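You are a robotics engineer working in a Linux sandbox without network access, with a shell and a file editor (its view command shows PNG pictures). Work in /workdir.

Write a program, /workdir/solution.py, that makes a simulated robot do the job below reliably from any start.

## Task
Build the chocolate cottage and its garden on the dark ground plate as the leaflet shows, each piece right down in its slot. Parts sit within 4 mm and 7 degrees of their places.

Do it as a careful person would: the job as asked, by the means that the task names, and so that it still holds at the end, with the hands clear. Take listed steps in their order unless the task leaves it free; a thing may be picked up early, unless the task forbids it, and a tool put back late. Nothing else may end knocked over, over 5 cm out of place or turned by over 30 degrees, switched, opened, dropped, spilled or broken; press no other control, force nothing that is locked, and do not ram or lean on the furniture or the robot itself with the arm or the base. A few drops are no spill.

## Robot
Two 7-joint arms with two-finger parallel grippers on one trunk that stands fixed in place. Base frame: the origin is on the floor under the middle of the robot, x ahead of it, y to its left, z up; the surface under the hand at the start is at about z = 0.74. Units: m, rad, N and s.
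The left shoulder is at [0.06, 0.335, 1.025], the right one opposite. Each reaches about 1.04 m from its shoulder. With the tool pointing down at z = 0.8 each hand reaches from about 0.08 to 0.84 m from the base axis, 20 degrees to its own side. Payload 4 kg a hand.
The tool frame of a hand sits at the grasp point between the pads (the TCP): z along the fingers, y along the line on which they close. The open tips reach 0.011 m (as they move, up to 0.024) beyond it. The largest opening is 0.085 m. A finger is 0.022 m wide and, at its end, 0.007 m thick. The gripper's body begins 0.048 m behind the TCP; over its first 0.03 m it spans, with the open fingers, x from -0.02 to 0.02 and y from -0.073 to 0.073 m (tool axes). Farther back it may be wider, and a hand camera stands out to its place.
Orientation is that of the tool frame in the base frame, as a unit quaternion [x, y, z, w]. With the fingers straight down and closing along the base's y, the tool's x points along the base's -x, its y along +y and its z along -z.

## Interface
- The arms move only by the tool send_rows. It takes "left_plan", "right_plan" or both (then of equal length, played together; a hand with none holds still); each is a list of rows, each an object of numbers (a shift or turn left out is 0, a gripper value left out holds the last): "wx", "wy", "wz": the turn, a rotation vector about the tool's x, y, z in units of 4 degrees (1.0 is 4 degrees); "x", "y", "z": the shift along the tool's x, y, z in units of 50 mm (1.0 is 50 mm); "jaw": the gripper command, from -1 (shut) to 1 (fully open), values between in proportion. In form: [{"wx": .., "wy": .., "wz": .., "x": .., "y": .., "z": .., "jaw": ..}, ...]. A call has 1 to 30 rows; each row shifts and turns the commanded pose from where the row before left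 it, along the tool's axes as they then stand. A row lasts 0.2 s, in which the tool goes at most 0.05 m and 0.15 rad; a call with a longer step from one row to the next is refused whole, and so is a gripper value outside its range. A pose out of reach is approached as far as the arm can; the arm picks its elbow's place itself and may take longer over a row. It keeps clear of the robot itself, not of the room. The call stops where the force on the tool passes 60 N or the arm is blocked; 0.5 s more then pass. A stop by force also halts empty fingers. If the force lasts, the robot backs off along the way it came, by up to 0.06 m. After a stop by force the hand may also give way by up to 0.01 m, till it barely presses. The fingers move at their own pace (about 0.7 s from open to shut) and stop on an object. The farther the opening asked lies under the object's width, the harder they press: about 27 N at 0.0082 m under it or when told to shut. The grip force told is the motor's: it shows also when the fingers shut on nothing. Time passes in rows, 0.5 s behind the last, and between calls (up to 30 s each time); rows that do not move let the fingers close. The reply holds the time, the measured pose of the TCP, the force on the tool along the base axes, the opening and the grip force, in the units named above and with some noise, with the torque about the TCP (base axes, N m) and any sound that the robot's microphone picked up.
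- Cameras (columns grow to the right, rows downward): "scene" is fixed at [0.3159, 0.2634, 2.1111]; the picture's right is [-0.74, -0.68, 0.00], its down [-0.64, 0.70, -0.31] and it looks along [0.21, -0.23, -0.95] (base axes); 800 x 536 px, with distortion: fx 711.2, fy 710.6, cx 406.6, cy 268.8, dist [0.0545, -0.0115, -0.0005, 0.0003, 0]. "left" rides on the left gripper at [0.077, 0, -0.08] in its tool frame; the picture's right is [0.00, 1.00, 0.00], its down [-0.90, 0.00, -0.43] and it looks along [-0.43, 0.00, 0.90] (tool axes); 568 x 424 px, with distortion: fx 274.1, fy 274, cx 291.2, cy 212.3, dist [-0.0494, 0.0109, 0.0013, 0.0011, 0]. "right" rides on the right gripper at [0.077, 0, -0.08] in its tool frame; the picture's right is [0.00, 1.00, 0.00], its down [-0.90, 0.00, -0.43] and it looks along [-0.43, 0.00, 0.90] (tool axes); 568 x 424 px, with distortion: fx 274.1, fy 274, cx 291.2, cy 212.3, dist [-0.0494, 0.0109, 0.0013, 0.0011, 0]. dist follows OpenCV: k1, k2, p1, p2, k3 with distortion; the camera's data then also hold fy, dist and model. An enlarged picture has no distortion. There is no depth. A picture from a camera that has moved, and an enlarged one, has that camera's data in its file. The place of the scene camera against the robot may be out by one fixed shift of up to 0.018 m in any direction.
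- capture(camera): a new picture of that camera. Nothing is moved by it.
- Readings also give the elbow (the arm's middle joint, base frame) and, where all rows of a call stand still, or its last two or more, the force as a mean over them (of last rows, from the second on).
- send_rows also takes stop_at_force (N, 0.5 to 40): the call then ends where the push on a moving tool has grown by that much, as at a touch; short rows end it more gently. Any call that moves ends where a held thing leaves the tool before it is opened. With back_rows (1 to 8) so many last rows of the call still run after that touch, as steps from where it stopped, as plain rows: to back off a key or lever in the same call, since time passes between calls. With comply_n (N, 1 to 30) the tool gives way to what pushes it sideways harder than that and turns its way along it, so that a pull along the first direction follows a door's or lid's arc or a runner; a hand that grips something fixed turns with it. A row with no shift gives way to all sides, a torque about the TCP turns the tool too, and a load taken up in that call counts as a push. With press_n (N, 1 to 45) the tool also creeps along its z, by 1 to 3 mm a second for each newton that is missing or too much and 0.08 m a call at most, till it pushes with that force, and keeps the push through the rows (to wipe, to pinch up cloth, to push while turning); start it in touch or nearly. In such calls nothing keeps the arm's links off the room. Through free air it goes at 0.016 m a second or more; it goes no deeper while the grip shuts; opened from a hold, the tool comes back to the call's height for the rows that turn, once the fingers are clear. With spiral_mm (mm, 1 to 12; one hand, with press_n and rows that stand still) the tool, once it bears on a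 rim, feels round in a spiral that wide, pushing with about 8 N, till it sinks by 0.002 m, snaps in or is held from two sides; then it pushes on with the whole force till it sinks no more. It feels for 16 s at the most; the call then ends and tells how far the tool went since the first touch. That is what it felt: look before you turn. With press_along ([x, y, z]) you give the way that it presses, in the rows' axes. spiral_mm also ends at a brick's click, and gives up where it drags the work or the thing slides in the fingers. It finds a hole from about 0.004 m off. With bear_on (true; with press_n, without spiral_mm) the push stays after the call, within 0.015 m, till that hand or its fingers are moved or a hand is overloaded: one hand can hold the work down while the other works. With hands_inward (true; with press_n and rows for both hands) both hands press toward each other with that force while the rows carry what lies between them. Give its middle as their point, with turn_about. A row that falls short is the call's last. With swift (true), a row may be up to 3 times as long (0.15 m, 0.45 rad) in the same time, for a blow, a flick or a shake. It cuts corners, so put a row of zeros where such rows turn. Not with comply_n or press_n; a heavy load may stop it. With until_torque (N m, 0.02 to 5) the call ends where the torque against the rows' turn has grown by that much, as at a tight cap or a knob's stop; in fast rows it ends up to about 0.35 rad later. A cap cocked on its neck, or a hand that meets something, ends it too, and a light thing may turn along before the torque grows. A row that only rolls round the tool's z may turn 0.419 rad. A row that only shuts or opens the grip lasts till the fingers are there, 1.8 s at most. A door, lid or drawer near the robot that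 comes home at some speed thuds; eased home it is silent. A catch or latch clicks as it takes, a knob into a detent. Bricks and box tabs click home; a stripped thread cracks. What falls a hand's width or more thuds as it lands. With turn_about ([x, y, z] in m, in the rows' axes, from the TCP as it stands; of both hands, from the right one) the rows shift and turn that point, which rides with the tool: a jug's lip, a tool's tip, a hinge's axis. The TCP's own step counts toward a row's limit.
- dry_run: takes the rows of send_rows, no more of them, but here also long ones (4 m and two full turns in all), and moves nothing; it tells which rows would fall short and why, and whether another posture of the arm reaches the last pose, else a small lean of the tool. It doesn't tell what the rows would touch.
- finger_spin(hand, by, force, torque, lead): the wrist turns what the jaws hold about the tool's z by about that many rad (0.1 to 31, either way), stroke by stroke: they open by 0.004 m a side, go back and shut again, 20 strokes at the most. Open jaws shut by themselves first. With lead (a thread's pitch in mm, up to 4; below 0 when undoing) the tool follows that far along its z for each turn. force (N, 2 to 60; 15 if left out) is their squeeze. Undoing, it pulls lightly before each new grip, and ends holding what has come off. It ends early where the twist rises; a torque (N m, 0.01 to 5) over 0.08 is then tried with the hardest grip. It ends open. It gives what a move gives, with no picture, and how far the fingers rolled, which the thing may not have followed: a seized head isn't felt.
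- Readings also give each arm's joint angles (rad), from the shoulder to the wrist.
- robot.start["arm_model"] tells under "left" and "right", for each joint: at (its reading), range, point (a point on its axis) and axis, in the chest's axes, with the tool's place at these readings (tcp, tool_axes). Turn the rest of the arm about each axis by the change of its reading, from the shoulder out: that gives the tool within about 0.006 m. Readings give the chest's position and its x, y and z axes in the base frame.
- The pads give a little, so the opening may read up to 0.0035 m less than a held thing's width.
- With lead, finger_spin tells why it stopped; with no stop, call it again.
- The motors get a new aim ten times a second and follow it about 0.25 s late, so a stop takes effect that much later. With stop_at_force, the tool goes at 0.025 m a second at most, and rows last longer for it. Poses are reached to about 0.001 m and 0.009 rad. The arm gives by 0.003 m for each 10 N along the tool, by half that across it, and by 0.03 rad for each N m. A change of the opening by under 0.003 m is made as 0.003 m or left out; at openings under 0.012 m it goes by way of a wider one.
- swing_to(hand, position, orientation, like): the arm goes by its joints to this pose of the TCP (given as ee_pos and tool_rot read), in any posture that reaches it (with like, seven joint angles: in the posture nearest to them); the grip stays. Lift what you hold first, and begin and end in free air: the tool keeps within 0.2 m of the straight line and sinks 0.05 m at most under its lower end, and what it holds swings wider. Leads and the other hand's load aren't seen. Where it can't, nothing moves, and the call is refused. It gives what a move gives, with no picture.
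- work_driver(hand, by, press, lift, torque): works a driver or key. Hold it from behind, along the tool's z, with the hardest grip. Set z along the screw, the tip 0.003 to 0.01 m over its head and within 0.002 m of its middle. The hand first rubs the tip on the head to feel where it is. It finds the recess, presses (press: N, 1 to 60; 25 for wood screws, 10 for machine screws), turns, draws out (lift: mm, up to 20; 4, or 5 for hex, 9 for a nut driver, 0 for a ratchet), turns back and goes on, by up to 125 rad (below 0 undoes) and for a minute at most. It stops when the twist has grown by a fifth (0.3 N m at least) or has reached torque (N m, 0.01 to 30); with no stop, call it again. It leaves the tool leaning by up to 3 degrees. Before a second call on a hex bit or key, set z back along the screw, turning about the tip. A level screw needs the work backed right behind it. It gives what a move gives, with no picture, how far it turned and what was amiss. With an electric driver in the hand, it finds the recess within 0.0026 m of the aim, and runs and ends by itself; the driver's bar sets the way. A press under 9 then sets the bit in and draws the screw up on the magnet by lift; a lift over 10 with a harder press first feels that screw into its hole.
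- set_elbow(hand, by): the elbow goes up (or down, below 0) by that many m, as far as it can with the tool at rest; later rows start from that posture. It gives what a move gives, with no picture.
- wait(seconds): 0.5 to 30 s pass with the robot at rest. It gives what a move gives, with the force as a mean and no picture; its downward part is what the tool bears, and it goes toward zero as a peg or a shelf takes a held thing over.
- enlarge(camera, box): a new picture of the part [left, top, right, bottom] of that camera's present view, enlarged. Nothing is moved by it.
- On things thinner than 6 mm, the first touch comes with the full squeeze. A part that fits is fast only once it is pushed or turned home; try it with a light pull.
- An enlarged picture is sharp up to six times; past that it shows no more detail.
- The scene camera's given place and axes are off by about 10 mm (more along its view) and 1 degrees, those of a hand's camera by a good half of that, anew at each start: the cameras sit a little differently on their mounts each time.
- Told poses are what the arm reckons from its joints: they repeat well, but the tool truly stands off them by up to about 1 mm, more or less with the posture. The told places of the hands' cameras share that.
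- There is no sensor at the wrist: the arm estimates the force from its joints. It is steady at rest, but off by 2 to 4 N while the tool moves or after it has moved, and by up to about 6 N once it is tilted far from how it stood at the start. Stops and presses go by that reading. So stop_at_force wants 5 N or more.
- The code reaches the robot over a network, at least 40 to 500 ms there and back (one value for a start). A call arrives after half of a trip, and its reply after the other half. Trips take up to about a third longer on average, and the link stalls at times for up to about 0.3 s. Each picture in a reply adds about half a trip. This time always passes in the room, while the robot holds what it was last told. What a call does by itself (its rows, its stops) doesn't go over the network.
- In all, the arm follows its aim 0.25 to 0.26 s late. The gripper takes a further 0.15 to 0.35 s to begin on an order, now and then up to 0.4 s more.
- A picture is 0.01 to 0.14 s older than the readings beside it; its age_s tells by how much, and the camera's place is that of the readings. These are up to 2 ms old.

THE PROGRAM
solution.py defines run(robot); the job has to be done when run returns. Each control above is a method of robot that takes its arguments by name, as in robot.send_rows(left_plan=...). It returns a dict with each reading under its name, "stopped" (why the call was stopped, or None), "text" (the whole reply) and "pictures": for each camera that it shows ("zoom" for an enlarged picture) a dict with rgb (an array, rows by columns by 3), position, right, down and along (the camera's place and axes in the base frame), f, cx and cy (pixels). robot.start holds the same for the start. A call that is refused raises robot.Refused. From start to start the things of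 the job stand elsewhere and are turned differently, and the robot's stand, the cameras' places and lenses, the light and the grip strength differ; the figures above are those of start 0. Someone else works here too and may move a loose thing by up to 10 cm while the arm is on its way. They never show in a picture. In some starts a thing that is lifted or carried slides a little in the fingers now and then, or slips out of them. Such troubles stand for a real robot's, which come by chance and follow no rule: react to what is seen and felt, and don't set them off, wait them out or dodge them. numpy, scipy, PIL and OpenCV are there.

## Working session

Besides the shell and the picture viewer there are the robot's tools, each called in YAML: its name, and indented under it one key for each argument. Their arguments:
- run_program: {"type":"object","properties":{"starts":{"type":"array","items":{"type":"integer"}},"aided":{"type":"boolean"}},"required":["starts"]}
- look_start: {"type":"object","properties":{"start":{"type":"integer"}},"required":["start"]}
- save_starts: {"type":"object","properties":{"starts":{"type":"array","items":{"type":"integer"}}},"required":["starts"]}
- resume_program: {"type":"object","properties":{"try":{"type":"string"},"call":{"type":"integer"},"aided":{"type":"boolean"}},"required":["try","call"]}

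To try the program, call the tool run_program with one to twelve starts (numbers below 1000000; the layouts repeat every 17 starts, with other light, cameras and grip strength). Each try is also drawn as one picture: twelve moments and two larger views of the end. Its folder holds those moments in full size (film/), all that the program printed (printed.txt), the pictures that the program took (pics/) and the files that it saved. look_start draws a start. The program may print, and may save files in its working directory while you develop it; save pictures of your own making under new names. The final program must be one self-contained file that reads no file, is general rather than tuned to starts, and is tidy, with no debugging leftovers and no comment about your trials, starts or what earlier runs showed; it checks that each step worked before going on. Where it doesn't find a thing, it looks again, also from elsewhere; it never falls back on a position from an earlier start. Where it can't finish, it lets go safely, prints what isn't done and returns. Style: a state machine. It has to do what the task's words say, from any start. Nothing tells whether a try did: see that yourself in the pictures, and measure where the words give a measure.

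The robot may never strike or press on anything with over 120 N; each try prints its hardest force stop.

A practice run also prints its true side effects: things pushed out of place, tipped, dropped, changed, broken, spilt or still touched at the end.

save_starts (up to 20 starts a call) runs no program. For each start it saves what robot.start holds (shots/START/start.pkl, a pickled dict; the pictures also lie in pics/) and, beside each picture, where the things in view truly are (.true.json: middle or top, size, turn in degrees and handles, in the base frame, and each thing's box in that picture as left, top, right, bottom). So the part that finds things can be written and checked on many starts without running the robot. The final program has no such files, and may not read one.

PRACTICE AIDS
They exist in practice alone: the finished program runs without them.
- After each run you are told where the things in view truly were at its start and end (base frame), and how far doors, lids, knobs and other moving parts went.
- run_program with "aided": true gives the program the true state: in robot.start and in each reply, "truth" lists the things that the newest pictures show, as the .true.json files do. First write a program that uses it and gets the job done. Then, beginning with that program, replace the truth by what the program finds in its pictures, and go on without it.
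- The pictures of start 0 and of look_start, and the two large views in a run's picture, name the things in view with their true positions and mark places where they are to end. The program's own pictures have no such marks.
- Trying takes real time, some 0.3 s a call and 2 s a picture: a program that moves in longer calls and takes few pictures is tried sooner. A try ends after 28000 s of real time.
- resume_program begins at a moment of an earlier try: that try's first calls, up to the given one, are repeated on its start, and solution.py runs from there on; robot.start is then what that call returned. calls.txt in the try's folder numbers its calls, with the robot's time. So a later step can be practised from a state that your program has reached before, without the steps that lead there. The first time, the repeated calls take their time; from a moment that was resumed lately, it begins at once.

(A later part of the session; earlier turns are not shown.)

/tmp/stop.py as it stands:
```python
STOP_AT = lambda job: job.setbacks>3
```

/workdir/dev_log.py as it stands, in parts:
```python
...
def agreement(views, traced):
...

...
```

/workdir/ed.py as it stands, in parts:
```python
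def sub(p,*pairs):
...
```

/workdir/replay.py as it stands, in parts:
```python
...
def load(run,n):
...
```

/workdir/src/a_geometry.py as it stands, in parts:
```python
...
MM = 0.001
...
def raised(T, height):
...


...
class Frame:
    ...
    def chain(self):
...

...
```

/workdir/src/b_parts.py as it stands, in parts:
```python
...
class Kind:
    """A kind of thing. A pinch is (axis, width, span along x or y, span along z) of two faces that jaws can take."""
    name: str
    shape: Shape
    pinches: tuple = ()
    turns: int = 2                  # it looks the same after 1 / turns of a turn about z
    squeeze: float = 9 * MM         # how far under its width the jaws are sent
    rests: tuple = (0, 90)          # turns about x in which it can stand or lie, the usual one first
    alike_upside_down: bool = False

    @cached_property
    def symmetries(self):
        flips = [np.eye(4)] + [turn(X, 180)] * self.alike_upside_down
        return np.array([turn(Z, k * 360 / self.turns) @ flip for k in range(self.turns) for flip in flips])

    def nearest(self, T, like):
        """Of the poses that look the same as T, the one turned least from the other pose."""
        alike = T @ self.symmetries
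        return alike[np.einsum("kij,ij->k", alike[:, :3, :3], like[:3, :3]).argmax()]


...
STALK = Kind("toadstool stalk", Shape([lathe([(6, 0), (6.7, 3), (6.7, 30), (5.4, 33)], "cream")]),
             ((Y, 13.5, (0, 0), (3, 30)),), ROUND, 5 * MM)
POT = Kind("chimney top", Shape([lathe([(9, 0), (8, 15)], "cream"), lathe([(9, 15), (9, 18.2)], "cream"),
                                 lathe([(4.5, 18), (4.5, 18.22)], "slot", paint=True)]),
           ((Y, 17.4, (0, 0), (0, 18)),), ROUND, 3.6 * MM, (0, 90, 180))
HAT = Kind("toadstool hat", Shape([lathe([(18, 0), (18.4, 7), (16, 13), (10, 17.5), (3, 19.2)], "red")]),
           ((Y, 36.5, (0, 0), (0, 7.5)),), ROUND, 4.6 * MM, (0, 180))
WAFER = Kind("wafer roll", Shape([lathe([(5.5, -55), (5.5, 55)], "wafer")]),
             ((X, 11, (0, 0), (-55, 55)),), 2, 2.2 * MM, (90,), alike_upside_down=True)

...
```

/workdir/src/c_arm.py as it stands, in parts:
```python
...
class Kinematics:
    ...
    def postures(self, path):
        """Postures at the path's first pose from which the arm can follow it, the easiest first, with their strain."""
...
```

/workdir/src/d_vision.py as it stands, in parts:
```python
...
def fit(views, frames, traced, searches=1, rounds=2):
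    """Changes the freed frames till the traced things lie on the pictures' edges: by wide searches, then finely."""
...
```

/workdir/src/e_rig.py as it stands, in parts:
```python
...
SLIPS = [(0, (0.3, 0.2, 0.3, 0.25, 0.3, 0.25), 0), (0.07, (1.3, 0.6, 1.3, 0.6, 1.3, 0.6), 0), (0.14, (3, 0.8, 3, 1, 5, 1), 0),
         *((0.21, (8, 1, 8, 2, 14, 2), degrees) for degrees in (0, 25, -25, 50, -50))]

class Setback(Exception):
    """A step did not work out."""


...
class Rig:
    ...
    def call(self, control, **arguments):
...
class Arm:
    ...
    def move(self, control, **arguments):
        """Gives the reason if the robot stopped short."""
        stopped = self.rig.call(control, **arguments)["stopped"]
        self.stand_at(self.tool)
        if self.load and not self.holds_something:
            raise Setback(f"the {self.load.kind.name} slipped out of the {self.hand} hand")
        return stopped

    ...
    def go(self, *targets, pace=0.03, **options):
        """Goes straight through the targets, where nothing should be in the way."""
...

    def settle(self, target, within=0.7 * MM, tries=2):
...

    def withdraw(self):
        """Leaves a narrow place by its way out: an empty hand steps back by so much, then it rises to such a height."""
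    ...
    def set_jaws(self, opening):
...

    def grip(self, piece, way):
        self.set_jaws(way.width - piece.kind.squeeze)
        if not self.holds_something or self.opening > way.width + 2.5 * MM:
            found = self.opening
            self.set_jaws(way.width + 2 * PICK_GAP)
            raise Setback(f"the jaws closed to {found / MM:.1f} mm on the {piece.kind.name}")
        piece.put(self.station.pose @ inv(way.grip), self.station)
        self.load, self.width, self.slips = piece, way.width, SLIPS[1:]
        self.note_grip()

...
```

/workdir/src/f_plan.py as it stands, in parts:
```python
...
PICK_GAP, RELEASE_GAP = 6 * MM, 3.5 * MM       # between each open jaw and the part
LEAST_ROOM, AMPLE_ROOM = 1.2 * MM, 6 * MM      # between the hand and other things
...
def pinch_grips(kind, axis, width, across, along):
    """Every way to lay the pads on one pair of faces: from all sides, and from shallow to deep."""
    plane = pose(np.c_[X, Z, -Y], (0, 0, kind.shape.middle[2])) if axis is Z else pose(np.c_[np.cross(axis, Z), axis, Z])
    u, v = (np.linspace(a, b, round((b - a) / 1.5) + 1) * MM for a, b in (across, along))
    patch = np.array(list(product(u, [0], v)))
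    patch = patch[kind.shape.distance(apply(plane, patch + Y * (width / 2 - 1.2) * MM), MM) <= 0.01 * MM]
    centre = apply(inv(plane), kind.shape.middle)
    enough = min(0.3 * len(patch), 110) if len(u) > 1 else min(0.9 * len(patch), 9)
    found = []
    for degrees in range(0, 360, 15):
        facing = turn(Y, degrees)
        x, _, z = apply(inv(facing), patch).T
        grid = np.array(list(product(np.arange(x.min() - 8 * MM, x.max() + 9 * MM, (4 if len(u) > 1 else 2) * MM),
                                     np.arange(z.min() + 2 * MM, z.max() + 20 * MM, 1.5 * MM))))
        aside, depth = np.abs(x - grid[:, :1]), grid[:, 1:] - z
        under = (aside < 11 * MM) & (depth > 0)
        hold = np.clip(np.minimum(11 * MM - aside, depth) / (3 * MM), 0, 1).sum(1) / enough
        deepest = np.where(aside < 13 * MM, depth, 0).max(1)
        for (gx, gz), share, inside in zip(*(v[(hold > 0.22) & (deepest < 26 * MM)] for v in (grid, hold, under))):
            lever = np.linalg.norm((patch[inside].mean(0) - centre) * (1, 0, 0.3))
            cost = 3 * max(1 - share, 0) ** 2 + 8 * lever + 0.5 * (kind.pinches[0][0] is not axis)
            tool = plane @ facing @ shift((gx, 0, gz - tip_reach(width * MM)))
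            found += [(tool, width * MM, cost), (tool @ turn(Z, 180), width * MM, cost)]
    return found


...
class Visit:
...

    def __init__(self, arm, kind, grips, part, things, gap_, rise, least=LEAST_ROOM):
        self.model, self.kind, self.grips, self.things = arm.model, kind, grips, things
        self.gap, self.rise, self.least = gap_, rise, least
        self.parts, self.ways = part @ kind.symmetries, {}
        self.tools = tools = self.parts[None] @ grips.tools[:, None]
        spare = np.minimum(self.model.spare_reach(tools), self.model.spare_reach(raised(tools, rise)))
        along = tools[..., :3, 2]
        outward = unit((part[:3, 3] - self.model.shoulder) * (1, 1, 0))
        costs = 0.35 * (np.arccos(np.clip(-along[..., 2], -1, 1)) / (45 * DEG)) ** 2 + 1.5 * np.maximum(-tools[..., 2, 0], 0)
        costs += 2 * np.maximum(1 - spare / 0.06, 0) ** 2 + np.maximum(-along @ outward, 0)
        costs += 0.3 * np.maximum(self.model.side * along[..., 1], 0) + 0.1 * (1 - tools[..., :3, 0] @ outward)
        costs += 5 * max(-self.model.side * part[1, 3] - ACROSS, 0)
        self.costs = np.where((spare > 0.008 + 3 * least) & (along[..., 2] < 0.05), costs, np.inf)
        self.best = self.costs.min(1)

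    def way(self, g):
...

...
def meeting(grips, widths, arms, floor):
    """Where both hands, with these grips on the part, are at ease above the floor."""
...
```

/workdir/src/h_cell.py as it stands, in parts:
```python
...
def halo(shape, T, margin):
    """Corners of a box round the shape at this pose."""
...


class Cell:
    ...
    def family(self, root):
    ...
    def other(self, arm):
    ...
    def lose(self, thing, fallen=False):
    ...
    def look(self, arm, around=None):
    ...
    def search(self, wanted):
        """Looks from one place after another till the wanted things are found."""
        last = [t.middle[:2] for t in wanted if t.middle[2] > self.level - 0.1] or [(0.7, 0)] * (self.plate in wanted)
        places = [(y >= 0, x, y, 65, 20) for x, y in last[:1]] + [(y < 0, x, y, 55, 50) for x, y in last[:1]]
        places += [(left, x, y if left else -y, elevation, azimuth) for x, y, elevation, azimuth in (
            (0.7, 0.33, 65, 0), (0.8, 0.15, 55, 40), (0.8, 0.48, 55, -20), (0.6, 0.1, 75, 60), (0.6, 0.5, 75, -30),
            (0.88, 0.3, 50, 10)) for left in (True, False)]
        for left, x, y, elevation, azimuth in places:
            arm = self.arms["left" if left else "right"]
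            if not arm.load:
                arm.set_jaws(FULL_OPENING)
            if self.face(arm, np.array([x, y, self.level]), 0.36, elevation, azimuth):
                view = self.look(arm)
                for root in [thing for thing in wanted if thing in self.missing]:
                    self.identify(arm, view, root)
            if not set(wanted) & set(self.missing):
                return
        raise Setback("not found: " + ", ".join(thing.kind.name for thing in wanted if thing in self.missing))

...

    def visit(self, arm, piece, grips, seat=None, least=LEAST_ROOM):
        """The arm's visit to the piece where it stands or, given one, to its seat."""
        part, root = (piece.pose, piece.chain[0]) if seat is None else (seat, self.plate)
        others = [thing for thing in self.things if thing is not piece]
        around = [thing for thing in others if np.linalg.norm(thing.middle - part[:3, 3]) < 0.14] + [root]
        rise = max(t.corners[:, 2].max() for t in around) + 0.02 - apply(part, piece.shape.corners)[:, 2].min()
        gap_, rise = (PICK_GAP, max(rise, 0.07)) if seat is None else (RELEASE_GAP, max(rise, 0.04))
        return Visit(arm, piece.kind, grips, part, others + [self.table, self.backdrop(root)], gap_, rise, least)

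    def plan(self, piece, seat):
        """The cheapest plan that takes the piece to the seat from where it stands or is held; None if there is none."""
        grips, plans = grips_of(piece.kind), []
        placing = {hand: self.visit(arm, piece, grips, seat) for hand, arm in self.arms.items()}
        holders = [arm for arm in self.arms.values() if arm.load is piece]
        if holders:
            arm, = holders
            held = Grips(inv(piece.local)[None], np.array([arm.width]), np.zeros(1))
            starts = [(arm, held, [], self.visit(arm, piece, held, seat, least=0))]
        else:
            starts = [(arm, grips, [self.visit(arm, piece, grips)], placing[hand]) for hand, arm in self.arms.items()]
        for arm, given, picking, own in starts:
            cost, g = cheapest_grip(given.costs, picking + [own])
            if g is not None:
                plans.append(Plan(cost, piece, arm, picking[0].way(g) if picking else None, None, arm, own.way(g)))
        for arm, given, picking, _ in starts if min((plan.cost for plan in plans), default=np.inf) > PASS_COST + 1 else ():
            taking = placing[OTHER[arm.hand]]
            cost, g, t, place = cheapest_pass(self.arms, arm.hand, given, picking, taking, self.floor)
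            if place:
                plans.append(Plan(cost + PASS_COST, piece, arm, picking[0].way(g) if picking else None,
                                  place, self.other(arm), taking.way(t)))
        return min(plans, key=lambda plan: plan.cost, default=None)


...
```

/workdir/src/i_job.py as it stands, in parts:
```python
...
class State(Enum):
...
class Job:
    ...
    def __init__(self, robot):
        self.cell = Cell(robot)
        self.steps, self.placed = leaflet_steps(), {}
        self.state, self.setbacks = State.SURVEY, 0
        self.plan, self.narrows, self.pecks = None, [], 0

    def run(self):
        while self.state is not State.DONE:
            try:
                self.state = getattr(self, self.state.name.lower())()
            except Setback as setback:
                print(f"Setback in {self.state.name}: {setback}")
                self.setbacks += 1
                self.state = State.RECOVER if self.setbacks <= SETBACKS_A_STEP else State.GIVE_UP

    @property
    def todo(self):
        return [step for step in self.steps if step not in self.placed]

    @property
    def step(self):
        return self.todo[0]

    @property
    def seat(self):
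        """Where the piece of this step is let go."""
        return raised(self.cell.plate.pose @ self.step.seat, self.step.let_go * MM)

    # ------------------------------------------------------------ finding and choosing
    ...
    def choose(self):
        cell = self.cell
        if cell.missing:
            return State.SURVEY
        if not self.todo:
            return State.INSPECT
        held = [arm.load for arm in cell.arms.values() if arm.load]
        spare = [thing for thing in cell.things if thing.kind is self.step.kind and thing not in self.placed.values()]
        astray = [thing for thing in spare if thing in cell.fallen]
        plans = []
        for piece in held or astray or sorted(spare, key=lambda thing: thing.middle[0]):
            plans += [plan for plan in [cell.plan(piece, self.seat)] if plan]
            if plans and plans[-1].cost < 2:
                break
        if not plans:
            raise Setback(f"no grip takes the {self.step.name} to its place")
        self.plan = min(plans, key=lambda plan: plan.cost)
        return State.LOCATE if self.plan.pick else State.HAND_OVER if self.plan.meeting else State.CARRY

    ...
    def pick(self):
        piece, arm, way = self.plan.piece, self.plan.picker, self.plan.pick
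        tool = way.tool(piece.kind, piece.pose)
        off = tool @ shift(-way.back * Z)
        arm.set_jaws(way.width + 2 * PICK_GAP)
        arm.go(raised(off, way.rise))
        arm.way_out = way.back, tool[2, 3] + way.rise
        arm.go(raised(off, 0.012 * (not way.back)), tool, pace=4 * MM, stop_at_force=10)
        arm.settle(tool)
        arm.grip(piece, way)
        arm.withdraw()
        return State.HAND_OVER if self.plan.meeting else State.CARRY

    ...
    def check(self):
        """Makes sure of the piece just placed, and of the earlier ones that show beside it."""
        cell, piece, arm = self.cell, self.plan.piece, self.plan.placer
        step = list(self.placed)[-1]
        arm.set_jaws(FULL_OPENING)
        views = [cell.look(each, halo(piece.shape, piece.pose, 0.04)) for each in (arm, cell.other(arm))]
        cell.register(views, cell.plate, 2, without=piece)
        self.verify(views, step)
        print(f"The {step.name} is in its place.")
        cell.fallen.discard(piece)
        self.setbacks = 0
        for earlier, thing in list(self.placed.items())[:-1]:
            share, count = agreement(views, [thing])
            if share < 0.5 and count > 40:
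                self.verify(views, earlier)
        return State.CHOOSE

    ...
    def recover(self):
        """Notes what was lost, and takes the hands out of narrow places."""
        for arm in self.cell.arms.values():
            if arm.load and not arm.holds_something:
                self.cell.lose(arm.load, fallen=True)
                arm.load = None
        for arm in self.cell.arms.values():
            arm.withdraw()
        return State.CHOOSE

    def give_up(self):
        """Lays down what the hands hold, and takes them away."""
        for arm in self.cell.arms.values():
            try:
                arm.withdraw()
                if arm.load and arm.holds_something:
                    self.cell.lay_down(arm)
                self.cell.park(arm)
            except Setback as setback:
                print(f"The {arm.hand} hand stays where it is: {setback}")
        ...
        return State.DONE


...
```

View /workdir/v/m.png

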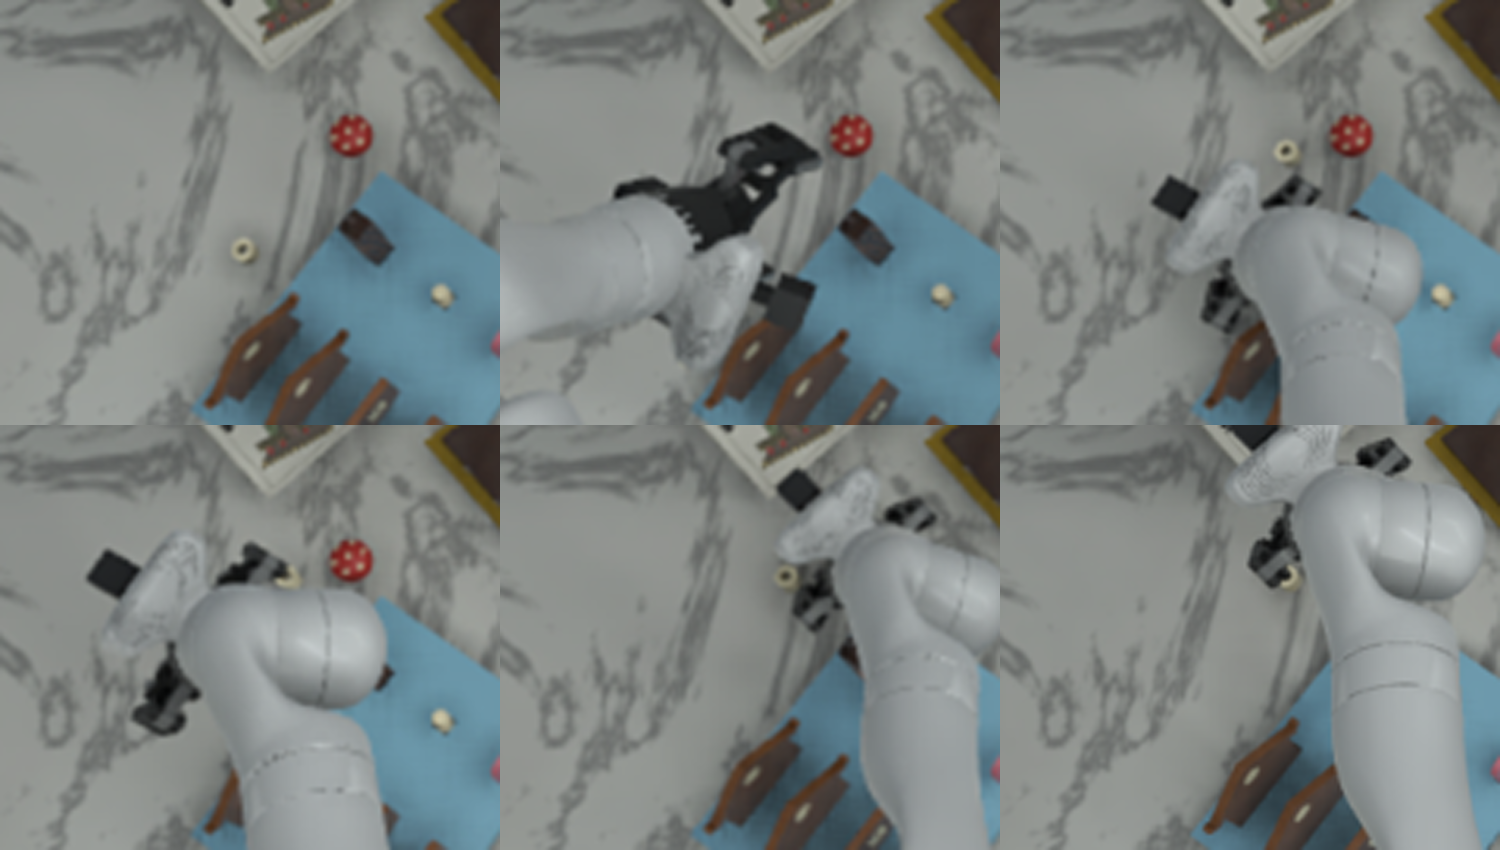

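```bash
cd /workdir
python3 - <<'E'
from ed import *
sub('b_parts.py',
('''    squeeze: float = 9 * MM         # how far under its width the jaws are sent
''','''    squeezes: tuple = (9,)          # how many mm under its width the jaws are sent; a soft thing is felt for in steps
'''),
('''    @cached_property
    def symmetries(self):''','''    @property
    def soft(self):
        return len(self.squeezes) > 1

    @cached_property
    def symmetries(self):'''),
('ROUND, 5 * MM)','ROUND, (5,))'),
('ROUND, 3.6 * MM, (0, 90, 180))','ROUND, (-0.2, 0.2, 0.6, 1, 1.4, 1.8), (0, 90, 180))'),
('ROUND, 4.6 * MM, (0, 180))','ROUND, (0.4, 0.8, 1.2, 1.6, 2), (0, 180))'),
('2, 2.2 * MM, (90,)','2, (0.8, 1.2), (90,)'))
sub('f_plan.py',
('''            lever = np.linalg.norm((patch[inside].mean(0) - centre) * (1, 0, 0.3))
            cost = 3 * max(1 - share, 0) ** 2 + 8 * lever + 0.5''',
'''            lever = np.linalg.norm((patch[inside].mean(0) - centre) * ((40, 0, 40) if kind.soft else (8, 0, 2.4)))
            cost = 3 * max(1 - share, 0) ** 2 + lever + 0.5'''))
sub('e_rig.py',
('''    @property
    def holds_something(self):
        return self.opening > self.asked + 0.6 * MM

''',''),
('''        if self.load and not self.holds_something:
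''','''        if self.load and not self.load.kind.soft and not self.holds(self.load.kind):
'''),
('''    def grip(self, piece, way):
        self.set_jaws(way.width - piece.kind.squeeze)
        if not self.holds_something or self.opening > way.width + 2.5 * MM:
''','''    def pressure(self):
        """The grip force, as the mean of a few readings."""
        return np.mean([self.rig.call("wait", seconds=0.5)[f"{self.hand}_gripper_force"] for _ in range(3)])

    def holds(self, kind):
        return self.pressure() > FAINT_GRIP if kind.soft else self.opening > self.asked + 0.6 * MM

    def grip(self, piece, way):
        for count, squeeze in enumerate(piece.kind.squeezes):
            if count:
                self.set_jaws(way.width + 2 * RELEASE_GAP)
            self.set_jaws(way.width - squeeze * MM)
            if piece.kind.soft and self.pressure() > GENTLE_GRIP:
                break
        if not self.holds(piece.kind) or self.opening > way.width + 2.5 * MM:
'''),
('''

class Setback(Exception):''','''FAINT_GRIP, GENTLE_GRIP = 0.35, 1.1     # N: a soft piece is felt at all, and is held well enough


class Setback(Exception):'''))
sub('h_cell.py',
('''    def plan(self, piece, seat):''','''    def plan(self, piece, seat, least):'''),
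('''    def visit(self, arm, piece, grips, seat=None, least=LEAST_ROOM):''','''    def visit(self, arm, piece, grips, least, seat=None):'''),
('self.visit(arm, piece, grips, seat) for','self.visit(arm, piece, grips, least, seat) for'),
('self.visit(arm, piece, held, seat, least=0)','self.visit(arm, piece, held, min(least, 0), seat)'),
('[self.visit(arm, piece, grips)]','[self.visit(arm, piece, grips, least)]'),
('''        places += [(left, x, y if left else -y, elevation, azimuth) for x, y, elevation, azimuth in (
''','''        self.searches += 1
        veer = (0, 0, 25, -25)[self.searches % 4]
        places += [(left, x, y if left else -y, elevation, azimuth) for x, y, elevation, azimuth in (
''') if False else ('xxxx','xxxx') and ('def plan(','def plan('))
sub('f_plan.py',('rise, least=LEAST_ROOM):','rise, least):'))
sub('i_job.py',
('''            plans += [plan for plan in [cell.plan(piece, self.seat)] if plan]''',
'''            plans += [plan for plan in [cell.plan(piece, self.seat, LEAST_ROOM - 0.4 * MM * min(self.setbacks, 4))] if plan]'''),
('''        arm.go(raised(off, 0.012 * (not way.back)), tool, pace=4 * MM, stop_at_force=10)
        arm.settle(tool)
''','''        arm.go(raised(off, 0.04 * (not way.back)), pace=4 * MM, stop_at_force=10)
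        view = self.cell.look(arm, halo(piece.shape, piece.pose, 0.02))
        fit([view], [view.station], self.cell.family(piece.chain[0]))
        share, count = agreement([view], [piece])
        if share < 0.35 and count > 15:
            self.cell.lose(piece.chain[0])
            raise Setback(f"the {piece.kind.name} is no longer where it was")
        arm.go(raised(off, 0.012 * (not way.back)), tool, pace=4 * MM, stop_at_force=10)
        arm.settle(tool)
'''),
('''        cell.fallen.discard(piece)
        self.setbacks = 0
''','''        cell.fallen.discard(piece)
        self.setbacks = 0
        for each in cell.arms.values():
            each.model.shunned.clear()
'''),
('''                print(f"Setback in {self.state.name}: {setback}")
                self.setbacks += 1
''','''                print(f"Setback in {self.state.name}: {setback}")
                self.setbacks, self.failed = self.setbacks + 1, self.state
'''),
('''        self.state, self.setbacks = State.SURVEY, 0
''','''        self.state, self.setbacks, self.failed = State.SURVEY, 0, None
'''),
('''        """Notes what was lost, and takes the hands out of narrow places."""
        for arm in self.cell.arms.values():
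            if arm.load and not arm.holds_something:
                self.cell.lose(arm.load, fallen=True)
                arm.load = None
        for arm in self.cell.arms.values():
            arm.withdraw()
        return State.CHOOSE
''','''        """Notes what was lost, or else which postures did not serve, and takes the hands out of narrow places."""
        cell = self.cell
        for arm in cell.arms.values():
            arm.slips = SLIPS[1:]
            if arm.load and not arm.holds(arm.load.kind):
                cell.lose(arm.load, fallen=True)
                arm.load = None
        for arm, posture in () if cell.missing else self.postures_tried():
            arm.model.shunned.append(posture)
        for arm in cell.arms.values():
            arm.withdraw()
        return State.CHOOSE

    def postures_tried(self):
        plan = self.plan
        if self.failed in (State.LOCATE, State.PICK):
            return [(plan.picker, plan.pick.posture)]
        if self.failed is State.HAND_OVER:
            return [(self.cell.arms[hand], track[0]) for hand, track in plan.meeting.postures.items()]
        if self.failed in (State.CARRY, State.ALIGN, State.INSERT):
            watcher = self.cell.other(plan.placer)
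            return [(plan.placer, plan.place.posture), (watcher, watcher.joints)]
        return []
'''),
('if arm.load and arm.holds_something:','if arm.load and arm.holds(arm.load.kind):'))
E
grep -n "holds_something\|\.squeeze\b" src/*.py; python3 build.py dev_log.py /tmp/stop.py; (timeout 550 python3 dev_plan2.py 0 2 4 > /tmp/p1.txt & timeout 550 python3 dev_plan2.py 1 3 5 > /tmp/p2.txt; wait); cat /tmp/p1.txt /tmp/p2.txt
```

```text
2209 lines
0 back gabl:4.6lr(10s) front gab:1.7l right wal:2.0l left wall:1.2l chimney:2.0l door:2.2l right roo:1.1r left roof:7.5rl chimney t:1.7l wafer rol:2.7r toadstool:1.7r lower tre:1.8r toadstool:3.8l upper tre:2.3r middle fe:1.1r left fenc:0.7r right fen:0.4r
2 back gabl:1.8l front gab:0.8l right wal:1.7l left wall:1.2l chimney:2.1l door:2.0l right roo:1.1r left roof:7.3rl chimney t:1.8l wafer rol:2.6r toadstool:1.9r lower tre:2.2r toadstool:3.9l upper tre:2.2r middle fe:1.1r left fenc:0.7r right fen:0.5r
4 back gabl:3.8lr(11s) front gab:1.6l right wal:1.2l left wall:1.0l chimney:1.3l door:1.6l right roo:1.4r left roof:8.0rl chimney t:1.7l wafer rol:3.1r toadstool:2.0l(11s) lower tre:1.5r toadstool:3.3l upper tre:2.8r middle fe:1.4r left fenc:1.0r right fen:0.5r
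1 back gabl:0.9l front gab:1.2l right wal:3.0l left wall:1.5l chimney:1.2l door:2.8l right roo:1.5r left roof:7.5rl chimney t:1.4l wafer rol:2.6r toadstool:2.2r(12s) lower tre:3.8rl toadstool:4.3r upper tre:2.0r middle fe:1.3r left fenc:0.8r right fen:0.8r
3 back gabl:2.0l front gab:1.0l right wal:2.5l left wall:1.4l chimney:2.3r door:2.7r right roo:1.1r left roof:8.6rl chimney t:2.0r wafer rol:2.9r toadstool:1.9r lower tre:2.5l toadstool:4.4l upper tre:2.4r middle fe:1.0r left fenc:0.9r right fen:0.7r
5 back gabl:3.5lr front gab:1.0l right wal:1.2l left wall:0.8l chimney:1.2l door:1.6l right roo:1.3r left roof:8.9rl chimney t:1.6l wafer rol:2.6r toadstool:1.7l lower tre:0.9r toadstool:3.2r upper tre:2.7r middle fe:1.2r left fenc:0.7r right fen:0.5r
```

run_program:
  starts: [0,2,3,5,6,7,8,9]
  aided: true

```text
start 0: the program ran to its end; ended at 1473 s after 735 calls; force stops 0; side effects: none; picture: runs/016_start0/film.png
truly, at the start (base frame, m): chocolate ground plate middle [0.722, -0.071, 0.748], turned -95.0 degrees; chocolate gable middle [0.709, 0.341, 0.792], turned -82.0 degrees; chocolate gable middle [0.66, 0.334, 0.792], turned -82.0 degrees; chocolate side wall middle [0.61, 0.327, 0.775], turned -82.0 degrees; chocolate side wall middle [0.561, 0.32, 0.775], turned -82.0 degrees; pink chocolate door middle [0.578, 0.201, 0.77], turned -82.0 degrees; chocolate chimney middle [0.711, 0.22, 0.799], turned -82.0 degrees; toadstool stalk middle [0.642, 0.21, 0.76], turned -82.0 degrees; lower tree half middle [0.662, -0.295, 0.787], turned -98.0 degrees; upper tree half middle [0.65, -0.384, 0.794], turned -98.0 degrees; chocolate fence middle [0.613, -0.288, 0.762], turned -98.0 degrees; chocolate fence middle [0.6, -0.377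, 0.762], turned -98.0 degrees; chocolate fence middle [0.563, -0.281, 0.762], turned -98.0 degrees; chocolate roof middle [0.789, -0.274, 0.749], turned -93.0 degrees; chocolate roof middle [0.832, -0.379, 0.749], turned -111.0 degrees; wafer roll middle [0.726, -0.507, 0.745], turned -119.0 degrees
truly, at the end (base frame, m): chocolate ground plate middle [0.722, -0.071, 0.748], turned -95.0 degrees; chocolate gable middle [0.698, -0.074, 0.796], turned -95.0 degrees; chocolate gable middle [0.789, -0.083, 0.796], turned -95.0 degrees; chocolate side wall middle [0.747, -0.045, 0.779], turned -5.0 degrees; chocolate side wall middle [0.74, -0.113, 0.779], turned -5.0 degrees; pink chocolate door middle [0.687, -0.073, 0.774], turned -95.0 degrees; chocolate chimney middle [0.755, -0.152, 0.803], turned -95.0 degrees; lower tree half middle [0.755, 0.012, 0.791], turned -96.0 degrees; upper tree half middle [0.65, -0.384, 0.794], turned -98.0 degrees; chocolate fence middle [0.613, -0.288, 0.762], turned -98.0 degrees; chocolate fence middle [0.6, -0.377, 0.762], turned -98.0 degrees; chocolate fence middle [0.563, -0.281, 0.762], turned -98.0 degrees; chocolate roof middle [0.742, -0.101, 0.824], turned -95.0 degrees; chocolate roof middle [0.746, -0.056, 0.824], turned 85.0 degrees; wafer roll middle [0.743, -0.078, 0.85], turned -95.0 degrees; chimney top middle [0.756, -0.152, 0.858], turned -107.0 degrees
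The back gable is in its place.
The front gable is in its place.
The right wall is in its place.
The left wall is in its place.
The chimney is in its place.
The door is in its place.
The right roof is in its place.
The left roof is in its place.
The chimney top is in its place.
The wafer roll is in its place.
The toadstool stalk is in its place.
The lower tree half is in its place.
Setback in CHECK: the toadstool hat is 3.4 mm and 0.5 degrees off
Setback in CHECK: the toadstool hat is 3.3 mm and 0.5 degrees off
Setback in CHECK: the toadstool hat is 3.3 mm and 0.3 degrees off
Setback in CHECK: the toadstool hat is 3.3 mm and 0.4 degrees off
END t 1472.8 calls 735 pics 210 cpu 209

start 2: the program ran to its end; ended at 711 s after 381 calls; force stops 0; side effects: ct roof1 on the floor; picture: runs/016_start2/film.png
truly, at the start (base frame, m): chocolate ground plate middle [0.699, -0.049, 0.748], turned -85.0 degrees; chocolate gable middle [0.697, 0.32, 0.792], turned -81.0 degrees; chocolate gable middle [0.647, 0.311, 0.792], turned -81.0 degrees; chocolate side wall middle [0.598, 0.303, 0.775], turned -81.0 degrees; chocolate side wall middle [0.549, 0.295, 0.775], turned -81.0 degrees; pink chocolate door middle [0.568, 0.177, 0.77], turned -81.0 degrees; chocolate chimney middle [0.701, 0.199, 0.799], turned -81.0 degrees; toadstool stalk middle [0.632, 0.187, 0.76], turned -81.0 degrees; lower tree half middle [0.656, -0.302, 0.787], turned -96.0 degrees; upper tree half middle [0.646, -0.392, 0.794], turned -96.0 degrees; chocolate fence middle [0.606, -0.297, 0.762], turned -96.0 degrees; chocolate fence middle [0.597, -0.386, 0.762], turned -96.0 degrees; chocolate fence middle [0.557, -0.291, 0.762], turned -96.0 degrees; chocolate roof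 middle [0.777, -0.248, 0.749], turned -102.0 degrees; chocolate roof middle [0.891, -0.366, 0.749], turned -114.0 degrees; wafer roll middle [0.695, -0.487, 0.745], turned -55.0 degrees
truly, at the end (base frame, m): chocolate ground plate middle [0.699, -0.049, 0.748], turned -85.0 degrees; chocolate gable middle [0.675, -0.056, 0.796], turned -85.0 degrees; chocolate gable middle [0.767, -0.048, 0.796], turned -85.0 degrees; chocolate side wall middle [0.718, -0.018, 0.779], turned 5.0 degrees; chocolate side wall middle [0.724, -0.086, 0.779], turned 5.0 degrees; pink chocolate door middle [0.664, -0.056, 0.774], turned -85.0 degrees; chocolate chimney middle [0.745, -0.122, 0.803], turned -85.0 degrees; toadstool stalk middle [0.632, 0.187, 0.76], turned -81.0 degrees; lower tree half middle [0.656, -0.302, 0.787], turned -96.0 degrees; upper tree half middle [0.646, -0.392, 0.794], turned -96.0 degrees; chocolate fence middle [0.606, -0.297, 0.762], turned -96.0 degrees; chocolate fence middle [0.597, -0.386, 0.762], turned -96.0 degrees; chocolate fence middle [0.557, -0.291, 0.762], turned -96.0 degrees; chocolate roof middle [0.723, -0.074, 0.824], turned -85.0 degrees; wafer roll middle [0.695, -0.487, 0.745], turned -55.0 degrees; chimney top middle [0.928, 0.277, 0.749], turned -59.0 degrees
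The back gable is in its place.
The front gable is in its place.
The right wall is in its place.
The left wall is in its place.
The chimney is in its place.
The door is in its place.
The right roof is in its place.
Setback in HAND_OVER: the hands find no way to meet
Setback in CARRY: the left arm finds no free way
Setback in CARRY: the roof slipped out of the left hand
Setback in SURVEY: not found: roof
END t 710.0 calls 373 pics 144 cpu 87

start 3: the program ran to its end; ended at 1441 s after 715 calls; force stops 0; side effects: none; picture: runs/016_start3/film.png
truly, at the start (base frame, m): chocolate ground plate middle [0.733, -0.051, 0.748], turned -79.0 degrees; chocolate gable middle [0.687, 0.321, 0.792], turned -86.0 degrees; chocolate gable middle [0.637, 0.318, 0.792], turned -86.0 degrees; chocolate side wall middle [0.587, 0.314, 0.775], turned -86.0 degrees; chocolate side wall middle [0.537, 0.31, 0.775], turned -86.0 degrees; pink chocolate door middle [0.546, 0.191, 0.77], turned -86.0 degrees; chocolate chimney middle [0.681, 0.201, 0.799], turned -86.0 degrees; toadstool stalk middle [0.611, 0.195, 0.76], turned -86.0 degrees; lower tree half middle [0.65, -0.273, 0.787], turned -81.0 degrees; upper tree half middle [0.665, -0.362, 0.794], turned -81.0 degrees; chocolate fence middle [0.601, -0.281, 0.762], turned -81.0 degrees; chocolate fence middle [0.616, -0.37, 0.762], turned -81.0 degrees; chocolate fence middle [0.552, -0.289, 0.762], turned -81.0 degrees; chocolate roof middle [0.778, -0.278, 0.749], turned -100.0 degrees; chocolate roof middle [0.792, -0.383, 0.749], turned -92.0 degrees; wafer roll middle [0.692, -0.506, 0.745], turned -71.0 degrees
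truly, at the end (base frame, m): chocolate ground plate middle [0.733, -0.051, 0.748], turned -79.0 degrees; chocolate gable middle [0.711, -0.061, 0.796], turned -79.0 degrees; chocolate gable middle [0.801, -0.043, 0.796], turned -79.0 degrees; chocolate side wall middle [0.749, -0.018, 0.779], turned 11.0 degrees; pink chocolate door middle [0.701, -0.062, 0.774], turned -79.0 degrees; chocolate chimney middle [0.788, -0.119, 0.803], turned -79.0 degrees; toadstool stalk middle [0.724, -0.149, 0.764], turned -108.0 degrees; lower tree half middle [0.742, 0.038, 0.791], turned -78.0 degrees; upper tree half middle [0.665, -0.362, 0.794], turned -81.0 degrees; chocolate fence middle [0.601, -0.281, 0.762], turned -81.0 degrees; chocolate fence middle [0.616, -0.37, 0.762], turned -81.0 degrees; chocolate fence middle [0.552, -0.289, 0.762], turned -81.0 degrees; chocolate roof middle [0.761, -0.074, 0.824], turned -79.0 degrees; chocolate roof middle [0.753, -0.029, 0.824], turned 101.0 degrees; wafer roll middle [0.757, -0.052, 0.85], turned -79.0 degrees; chimney top middle [0.788, -0.119, 0.858], turned -79.0 degrees
The back gable is in its place.
The front gable is in its place.
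The right wall is in its place.
The left wall is in its place.
The chimney is in its place.
The door is in its place.
The right roof is in its place.
The left roof is in its place.
The chimney top is in its place.
The wafer roll is in its place.
The toadstool stalk is in its place.
The lower tree half is in its place.
Setback in CHECK: the toadstool hat is 3.3 mm and 0.4 degrees off
Setback in CHECK: the toadstool hat is 3.3 mm and 0.2 degrees off
Setback in CHECK: the toadstool hat is 3.2 mm and 0.3 degrees off
Setback in CHECK: the toadstool hat is 3.4 mm and 0.5 degrees off
END t 1440.8 calls 715 pics 205 cpu 184

start 5: the program ran to its end; ended at 1554 s after 836 calls; force stops 0; side effects: none; picture: runs/016_start5/film.png
truly, at the start (base frame, m): chocolate ground plate middle [0.666, -0.038, 0.748], turned -105.0 degrees; chocolate gable middle [0.723, 0.361, 0.792], turned -75.0 degrees; chocolate gable middle [0.675, 0.347, 0.792], turned -75.0 degrees; chocolate side wall middle [0.627, 0.334, 0.775], turned -75.0 degrees; chocolate side wall middle [0.579, 0.321, 0.775], turned -75.0 degrees; pink chocolate door middle [0.611, 0.205, 0.77], turned -75.0 degrees; chocolate chimney middle [0.741, 0.241, 0.799], turned -75.0 degrees; toadstool stalk middle [0.673, 0.222, 0.76], turned -75.0 degrees; lower tree half middle [0.664, -0.259, 0.787], turned -84.0 degrees; upper tree half middle [0.673, -0.349, 0.794], turned -84.0 degrees; chocolate fence middle [0.614, -0.264, 0.762], turned -84.0 degrees; chocolate fence middle [0.623, -0.354, 0.762], turned -84.0 degrees; chocolate fence middle [0.564, -0.269, 0.762], turned -84.0 degrees; chocolate roof middle [0.783, -0.277, 0.749], turned -99.0 degrees; chocolate roof middle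 [0.778, -0.392, 0.749], turned -94.0 degrees; wafer roll middle [0.736, -0.488, 0.745], turned -104.0 degrees
truly, at the end (base frame, m): chocolate ground plate middle [0.666, -0.038, 0.748], turned -105.0 degrees; chocolate gable middle [0.641, -0.037, 0.796], turned -105.0 degrees; chocolate gable middle [0.73, -0.06, 0.796], turned -105.0 degrees; chocolate side wall middle [0.695, -0.015, 0.779], turned -15.0 degrees; chocolate side wall middle [0.677, -0.081, 0.779], turned -15.0 degrees; pink chocolate door middle [0.631, -0.034, 0.774], turned -105.0 degrees; chocolate chimney middle [0.685, -0.123, 0.803], turned -105.0 degrees; toadstool stalk middle [0.614, -0.121, 0.764], turned -45.0 degrees; lower tree half middle [0.712, 0.038, 0.791], turned -104.0 degrees; upper tree half middle [0.712, 0.039, 0.798], turned 165.0 degrees; chocolate fence middle [0.618, 0.068, 0.766], turned -105.0 degrees; chocolate fence middle [0.582, -0.067, 0.766], turned -105.0 degrees; chocolate fence middle [0.604, 0.02, 0.766], turned -105.0 degrees; chocolate roof middle [0.691, -0.025, 0.823], turned 75.0 degrees; chocolate roof middle [0.68, -0.07, 0.824], turned -105.0 degrees; wafer roll middle [0.687, -0.046, 0.849], turned -105.0 degrees
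The back gable is in its place.
The front gable is in its place.
The right wall is in its place.
The left wall is in its place.
The chimney is in its place.
The door is in its place.
The right roof is in its place.
Setback in HAND_OVER: the left arm was stopped: stopped in row 13 (left hand): the arm was blocked; the commanded pose is now the measured one
The left roof is in its place.
The chimney top is in its place.
The wafer roll is in its place.
The toadstool stalk is in its place.
The lower tree half is in its place.
Setback in CHECK: the toadstool hat is 3.2 mm and 0.5 degrees off
Setback in CHECK: the toadstool hat is 3.3 mm and 0.8 degrees off
The toadstool hat is in its place.
The upper tree half is in its place.
The middle fence is in its place.
The left fence is in its place.
The right fence is in its place.
The cottage and its garden are built.
END t 1554.3 calls 836 pics 253 cpu 225

start 6: the program ran to its end; ended at 1120 s after 599 calls; force stops 0; side effects: ct cap is still touched; picture: runs/016_start6/film.png
truly, at the start (base frame, m): chocolate ground plate middle [0.682, -0.074, 0.748], turned -94.0 degrees; chocolate gable middle [0.711, 0.324, 0.792], turned -89.0 degrees; chocolate gable middle [0.661, 0.323, 0.792], turned -89.0 degrees; chocolate side wall middle [0.611, 0.322, 0.775], turned -89.0 degrees; chocolate side wall middle [0.561, 0.321, 0.775], turned -89.0 degrees; pink chocolate door middle [0.563, 0.202, 0.77], turned -89.0 degrees; chocolate chimney middle [0.698, 0.204, 0.799], turned -89.0 degrees; toadstool stalk middle [0.628, 0.203, 0.76], turned -89.0 degrees; lower tree half middle [0.643, -0.312, 0.787], turned -73.0 degrees; upper tree half middle [0.669, -0.398, 0.794], turned -73.0 degrees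; chocolate fence middle [0.595, -0.326, 0.762], turned -73.0 degrees; chocolate fence middle [0.621, -0.412, 0.762], turned -73.0 degrees; chocolate fence middle [0.547, -0.34, 0.762], turned -73.0 degrees; chocolate roof middle [0.782, -0.262, 0.749], turned -91.0 degrees; chocolate roof middle [0.853, -0.375, 0.749], turned -95.0 degrees; wafer roll middle [0.85, -0.478, 0.745], turned -101.0 degrees
truly, at the end (base frame, m): chocolate ground plate middle [0.682, -0.074, 0.748], turned -94.0 degrees; chocolate gable middle [0.658, -0.077, 0.796], turned -94.0 degrees; chocolate gable middle [0.749, -0.083, 0.796], turned -94.0 degrees; chocolate side wall middle [0.706, -0.046, 0.779], turned 176.0 degrees; pink chocolate door middle [0.647, -0.077, 0.774], turned -94.0 degrees; chocolate chimney middle [0.717, -0.153, 0.803], turned -94.0 degrees; toadstool stalk middle [0.648, -0.166, 0.764], turned -111.0 degrees; lower tree half middle [0.713, 0.011, 0.791], turned 86.0 degrees; upper tree half middle [0.669, -0.398, 0.794], turned -73.0 degrees; chocolate fence middle [0.595, -0.326, 0.762], turned -73.0 degrees; chocolate fence middle [0.621, -0.412, 0.762], turned -73.0 degrees; chocolate fence middle [0.547, -0.34, 0.762], turned -73.0 degrees; chocolate roof middle [0.702, -0.103, 0.824], turned -94.0 degrees; chocolate roof middle [0.705, -0.057, 0.823], turned 86.0 degrees; wafer roll middle [0.704, -0.079, 0.849], turned -94.0 degrees; chimney top middle [0.717, -0.153, 0.858], turned -134.0 degrees
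The back gable is in its place.
The front gable is in its place.
The right wall is in its place.
Setback in PICK: the side wall slipped out of the left hand
The left wall is in its place.
The chimney is in its place.
The door is in its place.
The right roof is in its place.
The left roof is in its place.
The chimney top is in its place.
The wafer roll is in its place.
The toadstool stalk is in its place.
The lower tree half is in its place.
Setback in CARRY: the right hand finds no place to watch from
Setback in CARRY: the right hand finds no place to watch from
Setback in CARRY: the right hand finds no place to watch from
Setback in CARRY: the right hand finds no place to watch from
END t 1119.6 calls 599 pics 170 cpu 161

start 7: the program ran to its end; ended at 886 s after 490 calls; force stops 0; side effects: none; picture: runs/016_start7/film.png
truly, at the start (base frame, m): chocolate ground plate middle [0.674, -0.057, 0.748], turned -90.0 degrees; chocolate gable middle [0.694, 0.29, 0.792], turned -89.0 degrees; chocolate gable middle [0.644, 0.289, 0.792], turned -89.0 degrees; chocolate side wall middle [0.594, 0.289, 0.775], turned -89.0 degrees; chocolate side wall middle [0.544, 0.288, 0.775], turned -89.0 degrees; pink chocolate door middle [0.546, 0.168, 0.77], turned -89.0 degrees; chocolate chimney middle [0.681, 0.17, 0.799], turned -89.0 degrees; toadstool stalk middle [0.611, 0.169, 0.76], turned -89.0 degrees; lower tree half middle [0.668, -0.336, 0.787], turned -99.0 degrees; upper tree half middle [0.654, -0.425, 0.794], turned -99.0 degrees; chocolate fence middle [0.619, -0.328, 0.762], turned -99.0 degrees; chocolate fence middle [0.605, -0.417, 0.762], turned -99.0 degrees; chocolate fence middle [0.569, -0.321, 0.762], turned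 -99.0 degrees; chocolate roof middle [0.786, -0.275, 0.749], turned -77.0 degrees; chocolate roof middle [0.807, -0.376, 0.749], turned -103.0 degrees; wafer roll middle [0.822, -0.474, 0.745], turned -115.0 degrees
truly, at the end (base frame, m): chocolate ground plate middle [0.674, -0.057, 0.748], turned -90.0 degrees; chocolate gable middle [0.65, -0.062, 0.796], turned -90.0 degrees; chocolate gable middle [0.745, -0.062, 0.796], turned -90.0 degrees; chocolate side wall middle [0.696, -0.096, 0.779], turned 0.0 degrees; pink chocolate door middle [0.638, -0.062, 0.774], turned -90.0 degrees; chocolate chimney middle [0.714, -0.129, 0.804], turned -90.0 degrees; toadstool stalk middle [0.611, 0.169, 0.76], turned -89.0 degrees; lower tree half middle [0.668, -0.336, 0.787], turned -99.0 degrees; upper tree half middle [0.654, -0.425, 0.794], turned -99.0 degrees; chocolate fence middle [0.619, -0.328, 0.762], turned -99.0 degrees; chocolate fence middle [0.605, -0.417, 0.762], turned -99.0 degrees; chocolate fence middle [0.569, -0.321, 0.762], turned -99.0 degrees; chocolate roof middle [0.701, -0.085, 0.824], turned -90.0 degrees; chocolate roof middle [0.695, -0.038, 0.823], turned 90.0 degrees; wafer roll middle [0.822, -0.474, 0.745], turned -115.0 degrees; chimney top middle [0.956, 0.256, 0.749], turned -75.0 degrees
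The back gable is in its place.
The front gable is in its place.
The right wall is in its place.
The left wall is in its place.
The chimney is in its place.
The door is in its place.
The right roof is in its place.
The left roof is in its place.
Setback in CHECK: the chimney is 5.1 mm and 5.2 degrees off
Setback in LOCATE: the chimney is not where it was
Setback in SURVEY: not found: chimney
Setback in SURVEY: not found: chimney
END t 883.9 calls 490 pics 219 cpu 170

start 8: the program ran to its end; ended at 1280 s after 606 calls; force stops 0; side effects: none; picture: runs/016_start8/film.png
truly, at the start (base frame, m): chocolate ground plate middle [0.685, -0.059, 0.748], turned -81.0 degrees; chocolate gable middle [0.723, 0.297, 0.792], turned -89.0 degrees; chocolate gable middle [0.673, 0.296, 0.792], turned -89.0 degrees; chocolate side wall middle [0.623, 0.295, 0.775], turned -89.0 degrees; chocolate side wall middle [0.573, 0.295, 0.775], turned -89.0 degrees; pink chocolate door middle [0.575, 0.175, 0.77], turned -89.0 degrees; chocolate chimney middle [0.71, 0.177, 0.799], turned -89.0 degrees; toadstool stalk middle [0.64, 0.176, 0.76], turned -89.0 degrees; lower tree half middle [0.648, -0.298, 0.787], turned -88.0 degrees; upper tree half middle [0.652, -0.388, 0.794], turned -88.0 degrees; chocolate fence middle [0.598, -0.3, 0.762], turned -88.0 degrees; chocolate fence middle [0.602, -0.39, 0.762], turned -88.0 degrees; chocolate fence middle [0.548, -0.302, 0.762], turned -88.0 degrees; chocolate roof middle [0.757, -0.288, 0.749], turned -83.0 degrees; chocolate roof middle [0.774, -0.384, 0.749], turned -75.0 degrees; wafer roll middle [0.67, -0.489, 0.745], turned -117.0 degrees
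truly, at the end (base frame, m): chocolate ground plate middle [0.685, -0.059, 0.748], turned -81.0 degrees; chocolate gable middle [0.662, -0.067, 0.796], turned -81.0 degrees; chocolate gable middle [0.753, -0.053, 0.796], turned -81.0 degrees; chocolate side wall middle [0.702, -0.027, 0.779], turned 9.0 degrees; chocolate side wall middle [0.712, -0.094, 0.779], turned 9.0 degrees; pink chocolate door middle [0.651, -0.069, 0.774], turned -81.0 degrees; chocolate chimney middle [0.736, -0.129, 0.803], turned -171.0 degrees; toadstool stalk middle [0.672, -0.156, 0.764], turned -111.0 degrees; lower tree half middle [0.648, -0.279, 0.788], turned -88.0 degrees; upper tree half middle [0.652, -0.388, 0.794], turned -88.0 degrees; chocolate fence middle [0.598, -0.3, 0.762], turned -88.0 degrees; chocolate fence middle [0.602, -0.39, 0.762], turned -88.0 degrees; chocolate fence middle [0.548, -0.302, 0.762], turned -88.0 degrees; chocolate roof middle [0.711, -0.083, 0.824], turned -81.0 degrees; chocolate roof middle [0.704, -0.037, 0.823], turned 99.0 degrees; wafer roll middle [0.707, -0.058, 0.849], turned -81.0 degrees
The back gable is in its place.
The front gable is in its place.
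The right wall is in its place.
The left wall is in its place.
The chimney is in its place.
The door is in its place.
Setback in PICK: the roof slipped out of the right hand
The right roof is in its place.
The left roof is in its place.
The chimney top is in its place.
The wafer roll is in its place.
The toadstool stalk is in its place.
Setback in PICK: the lower tree half slipped out of the right hand
Setback in SURVEY: not found: lower tree half
Setback in SURVEY: not found: lower tree half
Setback in SURVEY: not found: lower tree half
END t 1279.8 calls 606 pics 215 cpu 138

start 9: the program ran to its end; ended at 1426 s after 733 calls; force stops 0; side effects: none; picture: runs/016_start9/film.png
truly, at the start (base frame, m): chocolate ground plate middle [0.697, -0.046, 0.748], turned -76.0 degrees; chocolate gable middle [0.735, 0.346, 0.792], turned -74.0 degrees; chocolate gable middle [0.687, 0.332, 0.792], turned -74.0 degrees; chocolate side wall middle [0.639, 0.319, 0.775], turned -74.0 degrees; chocolate side wall middle [0.59, 0.305, 0.775], turned -74.0 degrees; pink chocolate door middle [0.623, 0.19, 0.77], turned -74.0 degrees; chocolate chimney middle [0.753, 0.226, 0.799], turned -74.0 degrees; toadstool stalk middle [0.686, 0.207, 0.76], turned -74.0 degrees; lower tree half middle [0.657, -0.305, 0.787], turned -102.0 degrees; upper tree half middle [0.639, -0.393, 0.794], turned -102.0 degrees; chocolate fence middle [0.608, -0.294, 0.762], turned -102.0 degrees; chocolate fence middle [0.59, -0.382, 0.762], turned -102.0 degrees; chocolate fence middle [0.559, -0.284, 0.762], turned -102.0 degrees; chocolate roof middle [0.777, -0.266, 0.749], turned -89.0 degrees; chocolate roof middle [0.852, -0.359, 0.749], turned -107.0 degrees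; wafer roll middle [0.761, -0.462, 0.745], turned -111.0 degrees
truly, at the end (base frame, m): chocolate ground plate middle [0.697, -0.046, 0.748], turned -76.0 degrees; chocolate gable middle [0.675, -0.057, 0.796], turned -76.0 degrees; chocolate gable middle [0.765, -0.034, 0.796], turned -76.0 degrees; chocolate side wall middle [0.728, -0.079, 0.779], turned 14.0 degrees; pink chocolate door middle [0.665, -0.06, 0.774], turned -76.0 degrees; chocolate chimney middle [0.755, -0.111, 0.803], turned -76.0 degrees; toadstool stalk middle [0.693, -0.144, 0.764], turned -92.0 degrees; lower tree half middle [0.701, 0.043, 0.791], turned -76.0 degrees; upper tree half middle [0.639, -0.393, 0.794], turned -102.0 degrees; chocolate fence middle [0.608, -0.294, 0.762], turned -102.0 degrees; chocolate fence middle [0.59, -0.382, 0.762], turned -102.0 degrees; chocolate fence middle [0.559, -0.284, 0.762], turned -102.0 degrees; chocolate roof middle [0.725, -0.068, 0.824], turned -76.0 degrees; chocolate roof middle [0.715, -0.024, 0.824], turned 104.0 degrees; wafer roll middle [0.719, -0.046, 0.85], turned -76.0 degrees; chimney top middle [0.756, -0.111, 0.858], turned -67.0 degrees
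The back gable is in its place.
The front gable is in its place.
The right wall is in its place.
The left wall is in its place.
The chimney is in its place.
The door is in its place.
The right roof is in its place.
The left roof is in its place.
The chimney top is in its place.
The wafer roll is in its place.
The toadstool stalk is in its place.
The lower tree half is in its place.
Setback in CHECK: the toadstool hat is 3.3 mm and 0.8 degrees off
Setback in CHECK: the toadstool hat is 3.3 mm and 0.2 degrees off
Setback in CHECK: the toadstool hat is 3.2 mm and 0.3 degrees off
Setback in CHECK: the toadstool hat is 3.4 mm and 0.4 degrees off
END t 1425.4 calls 733 pics 213 cpu 171
```

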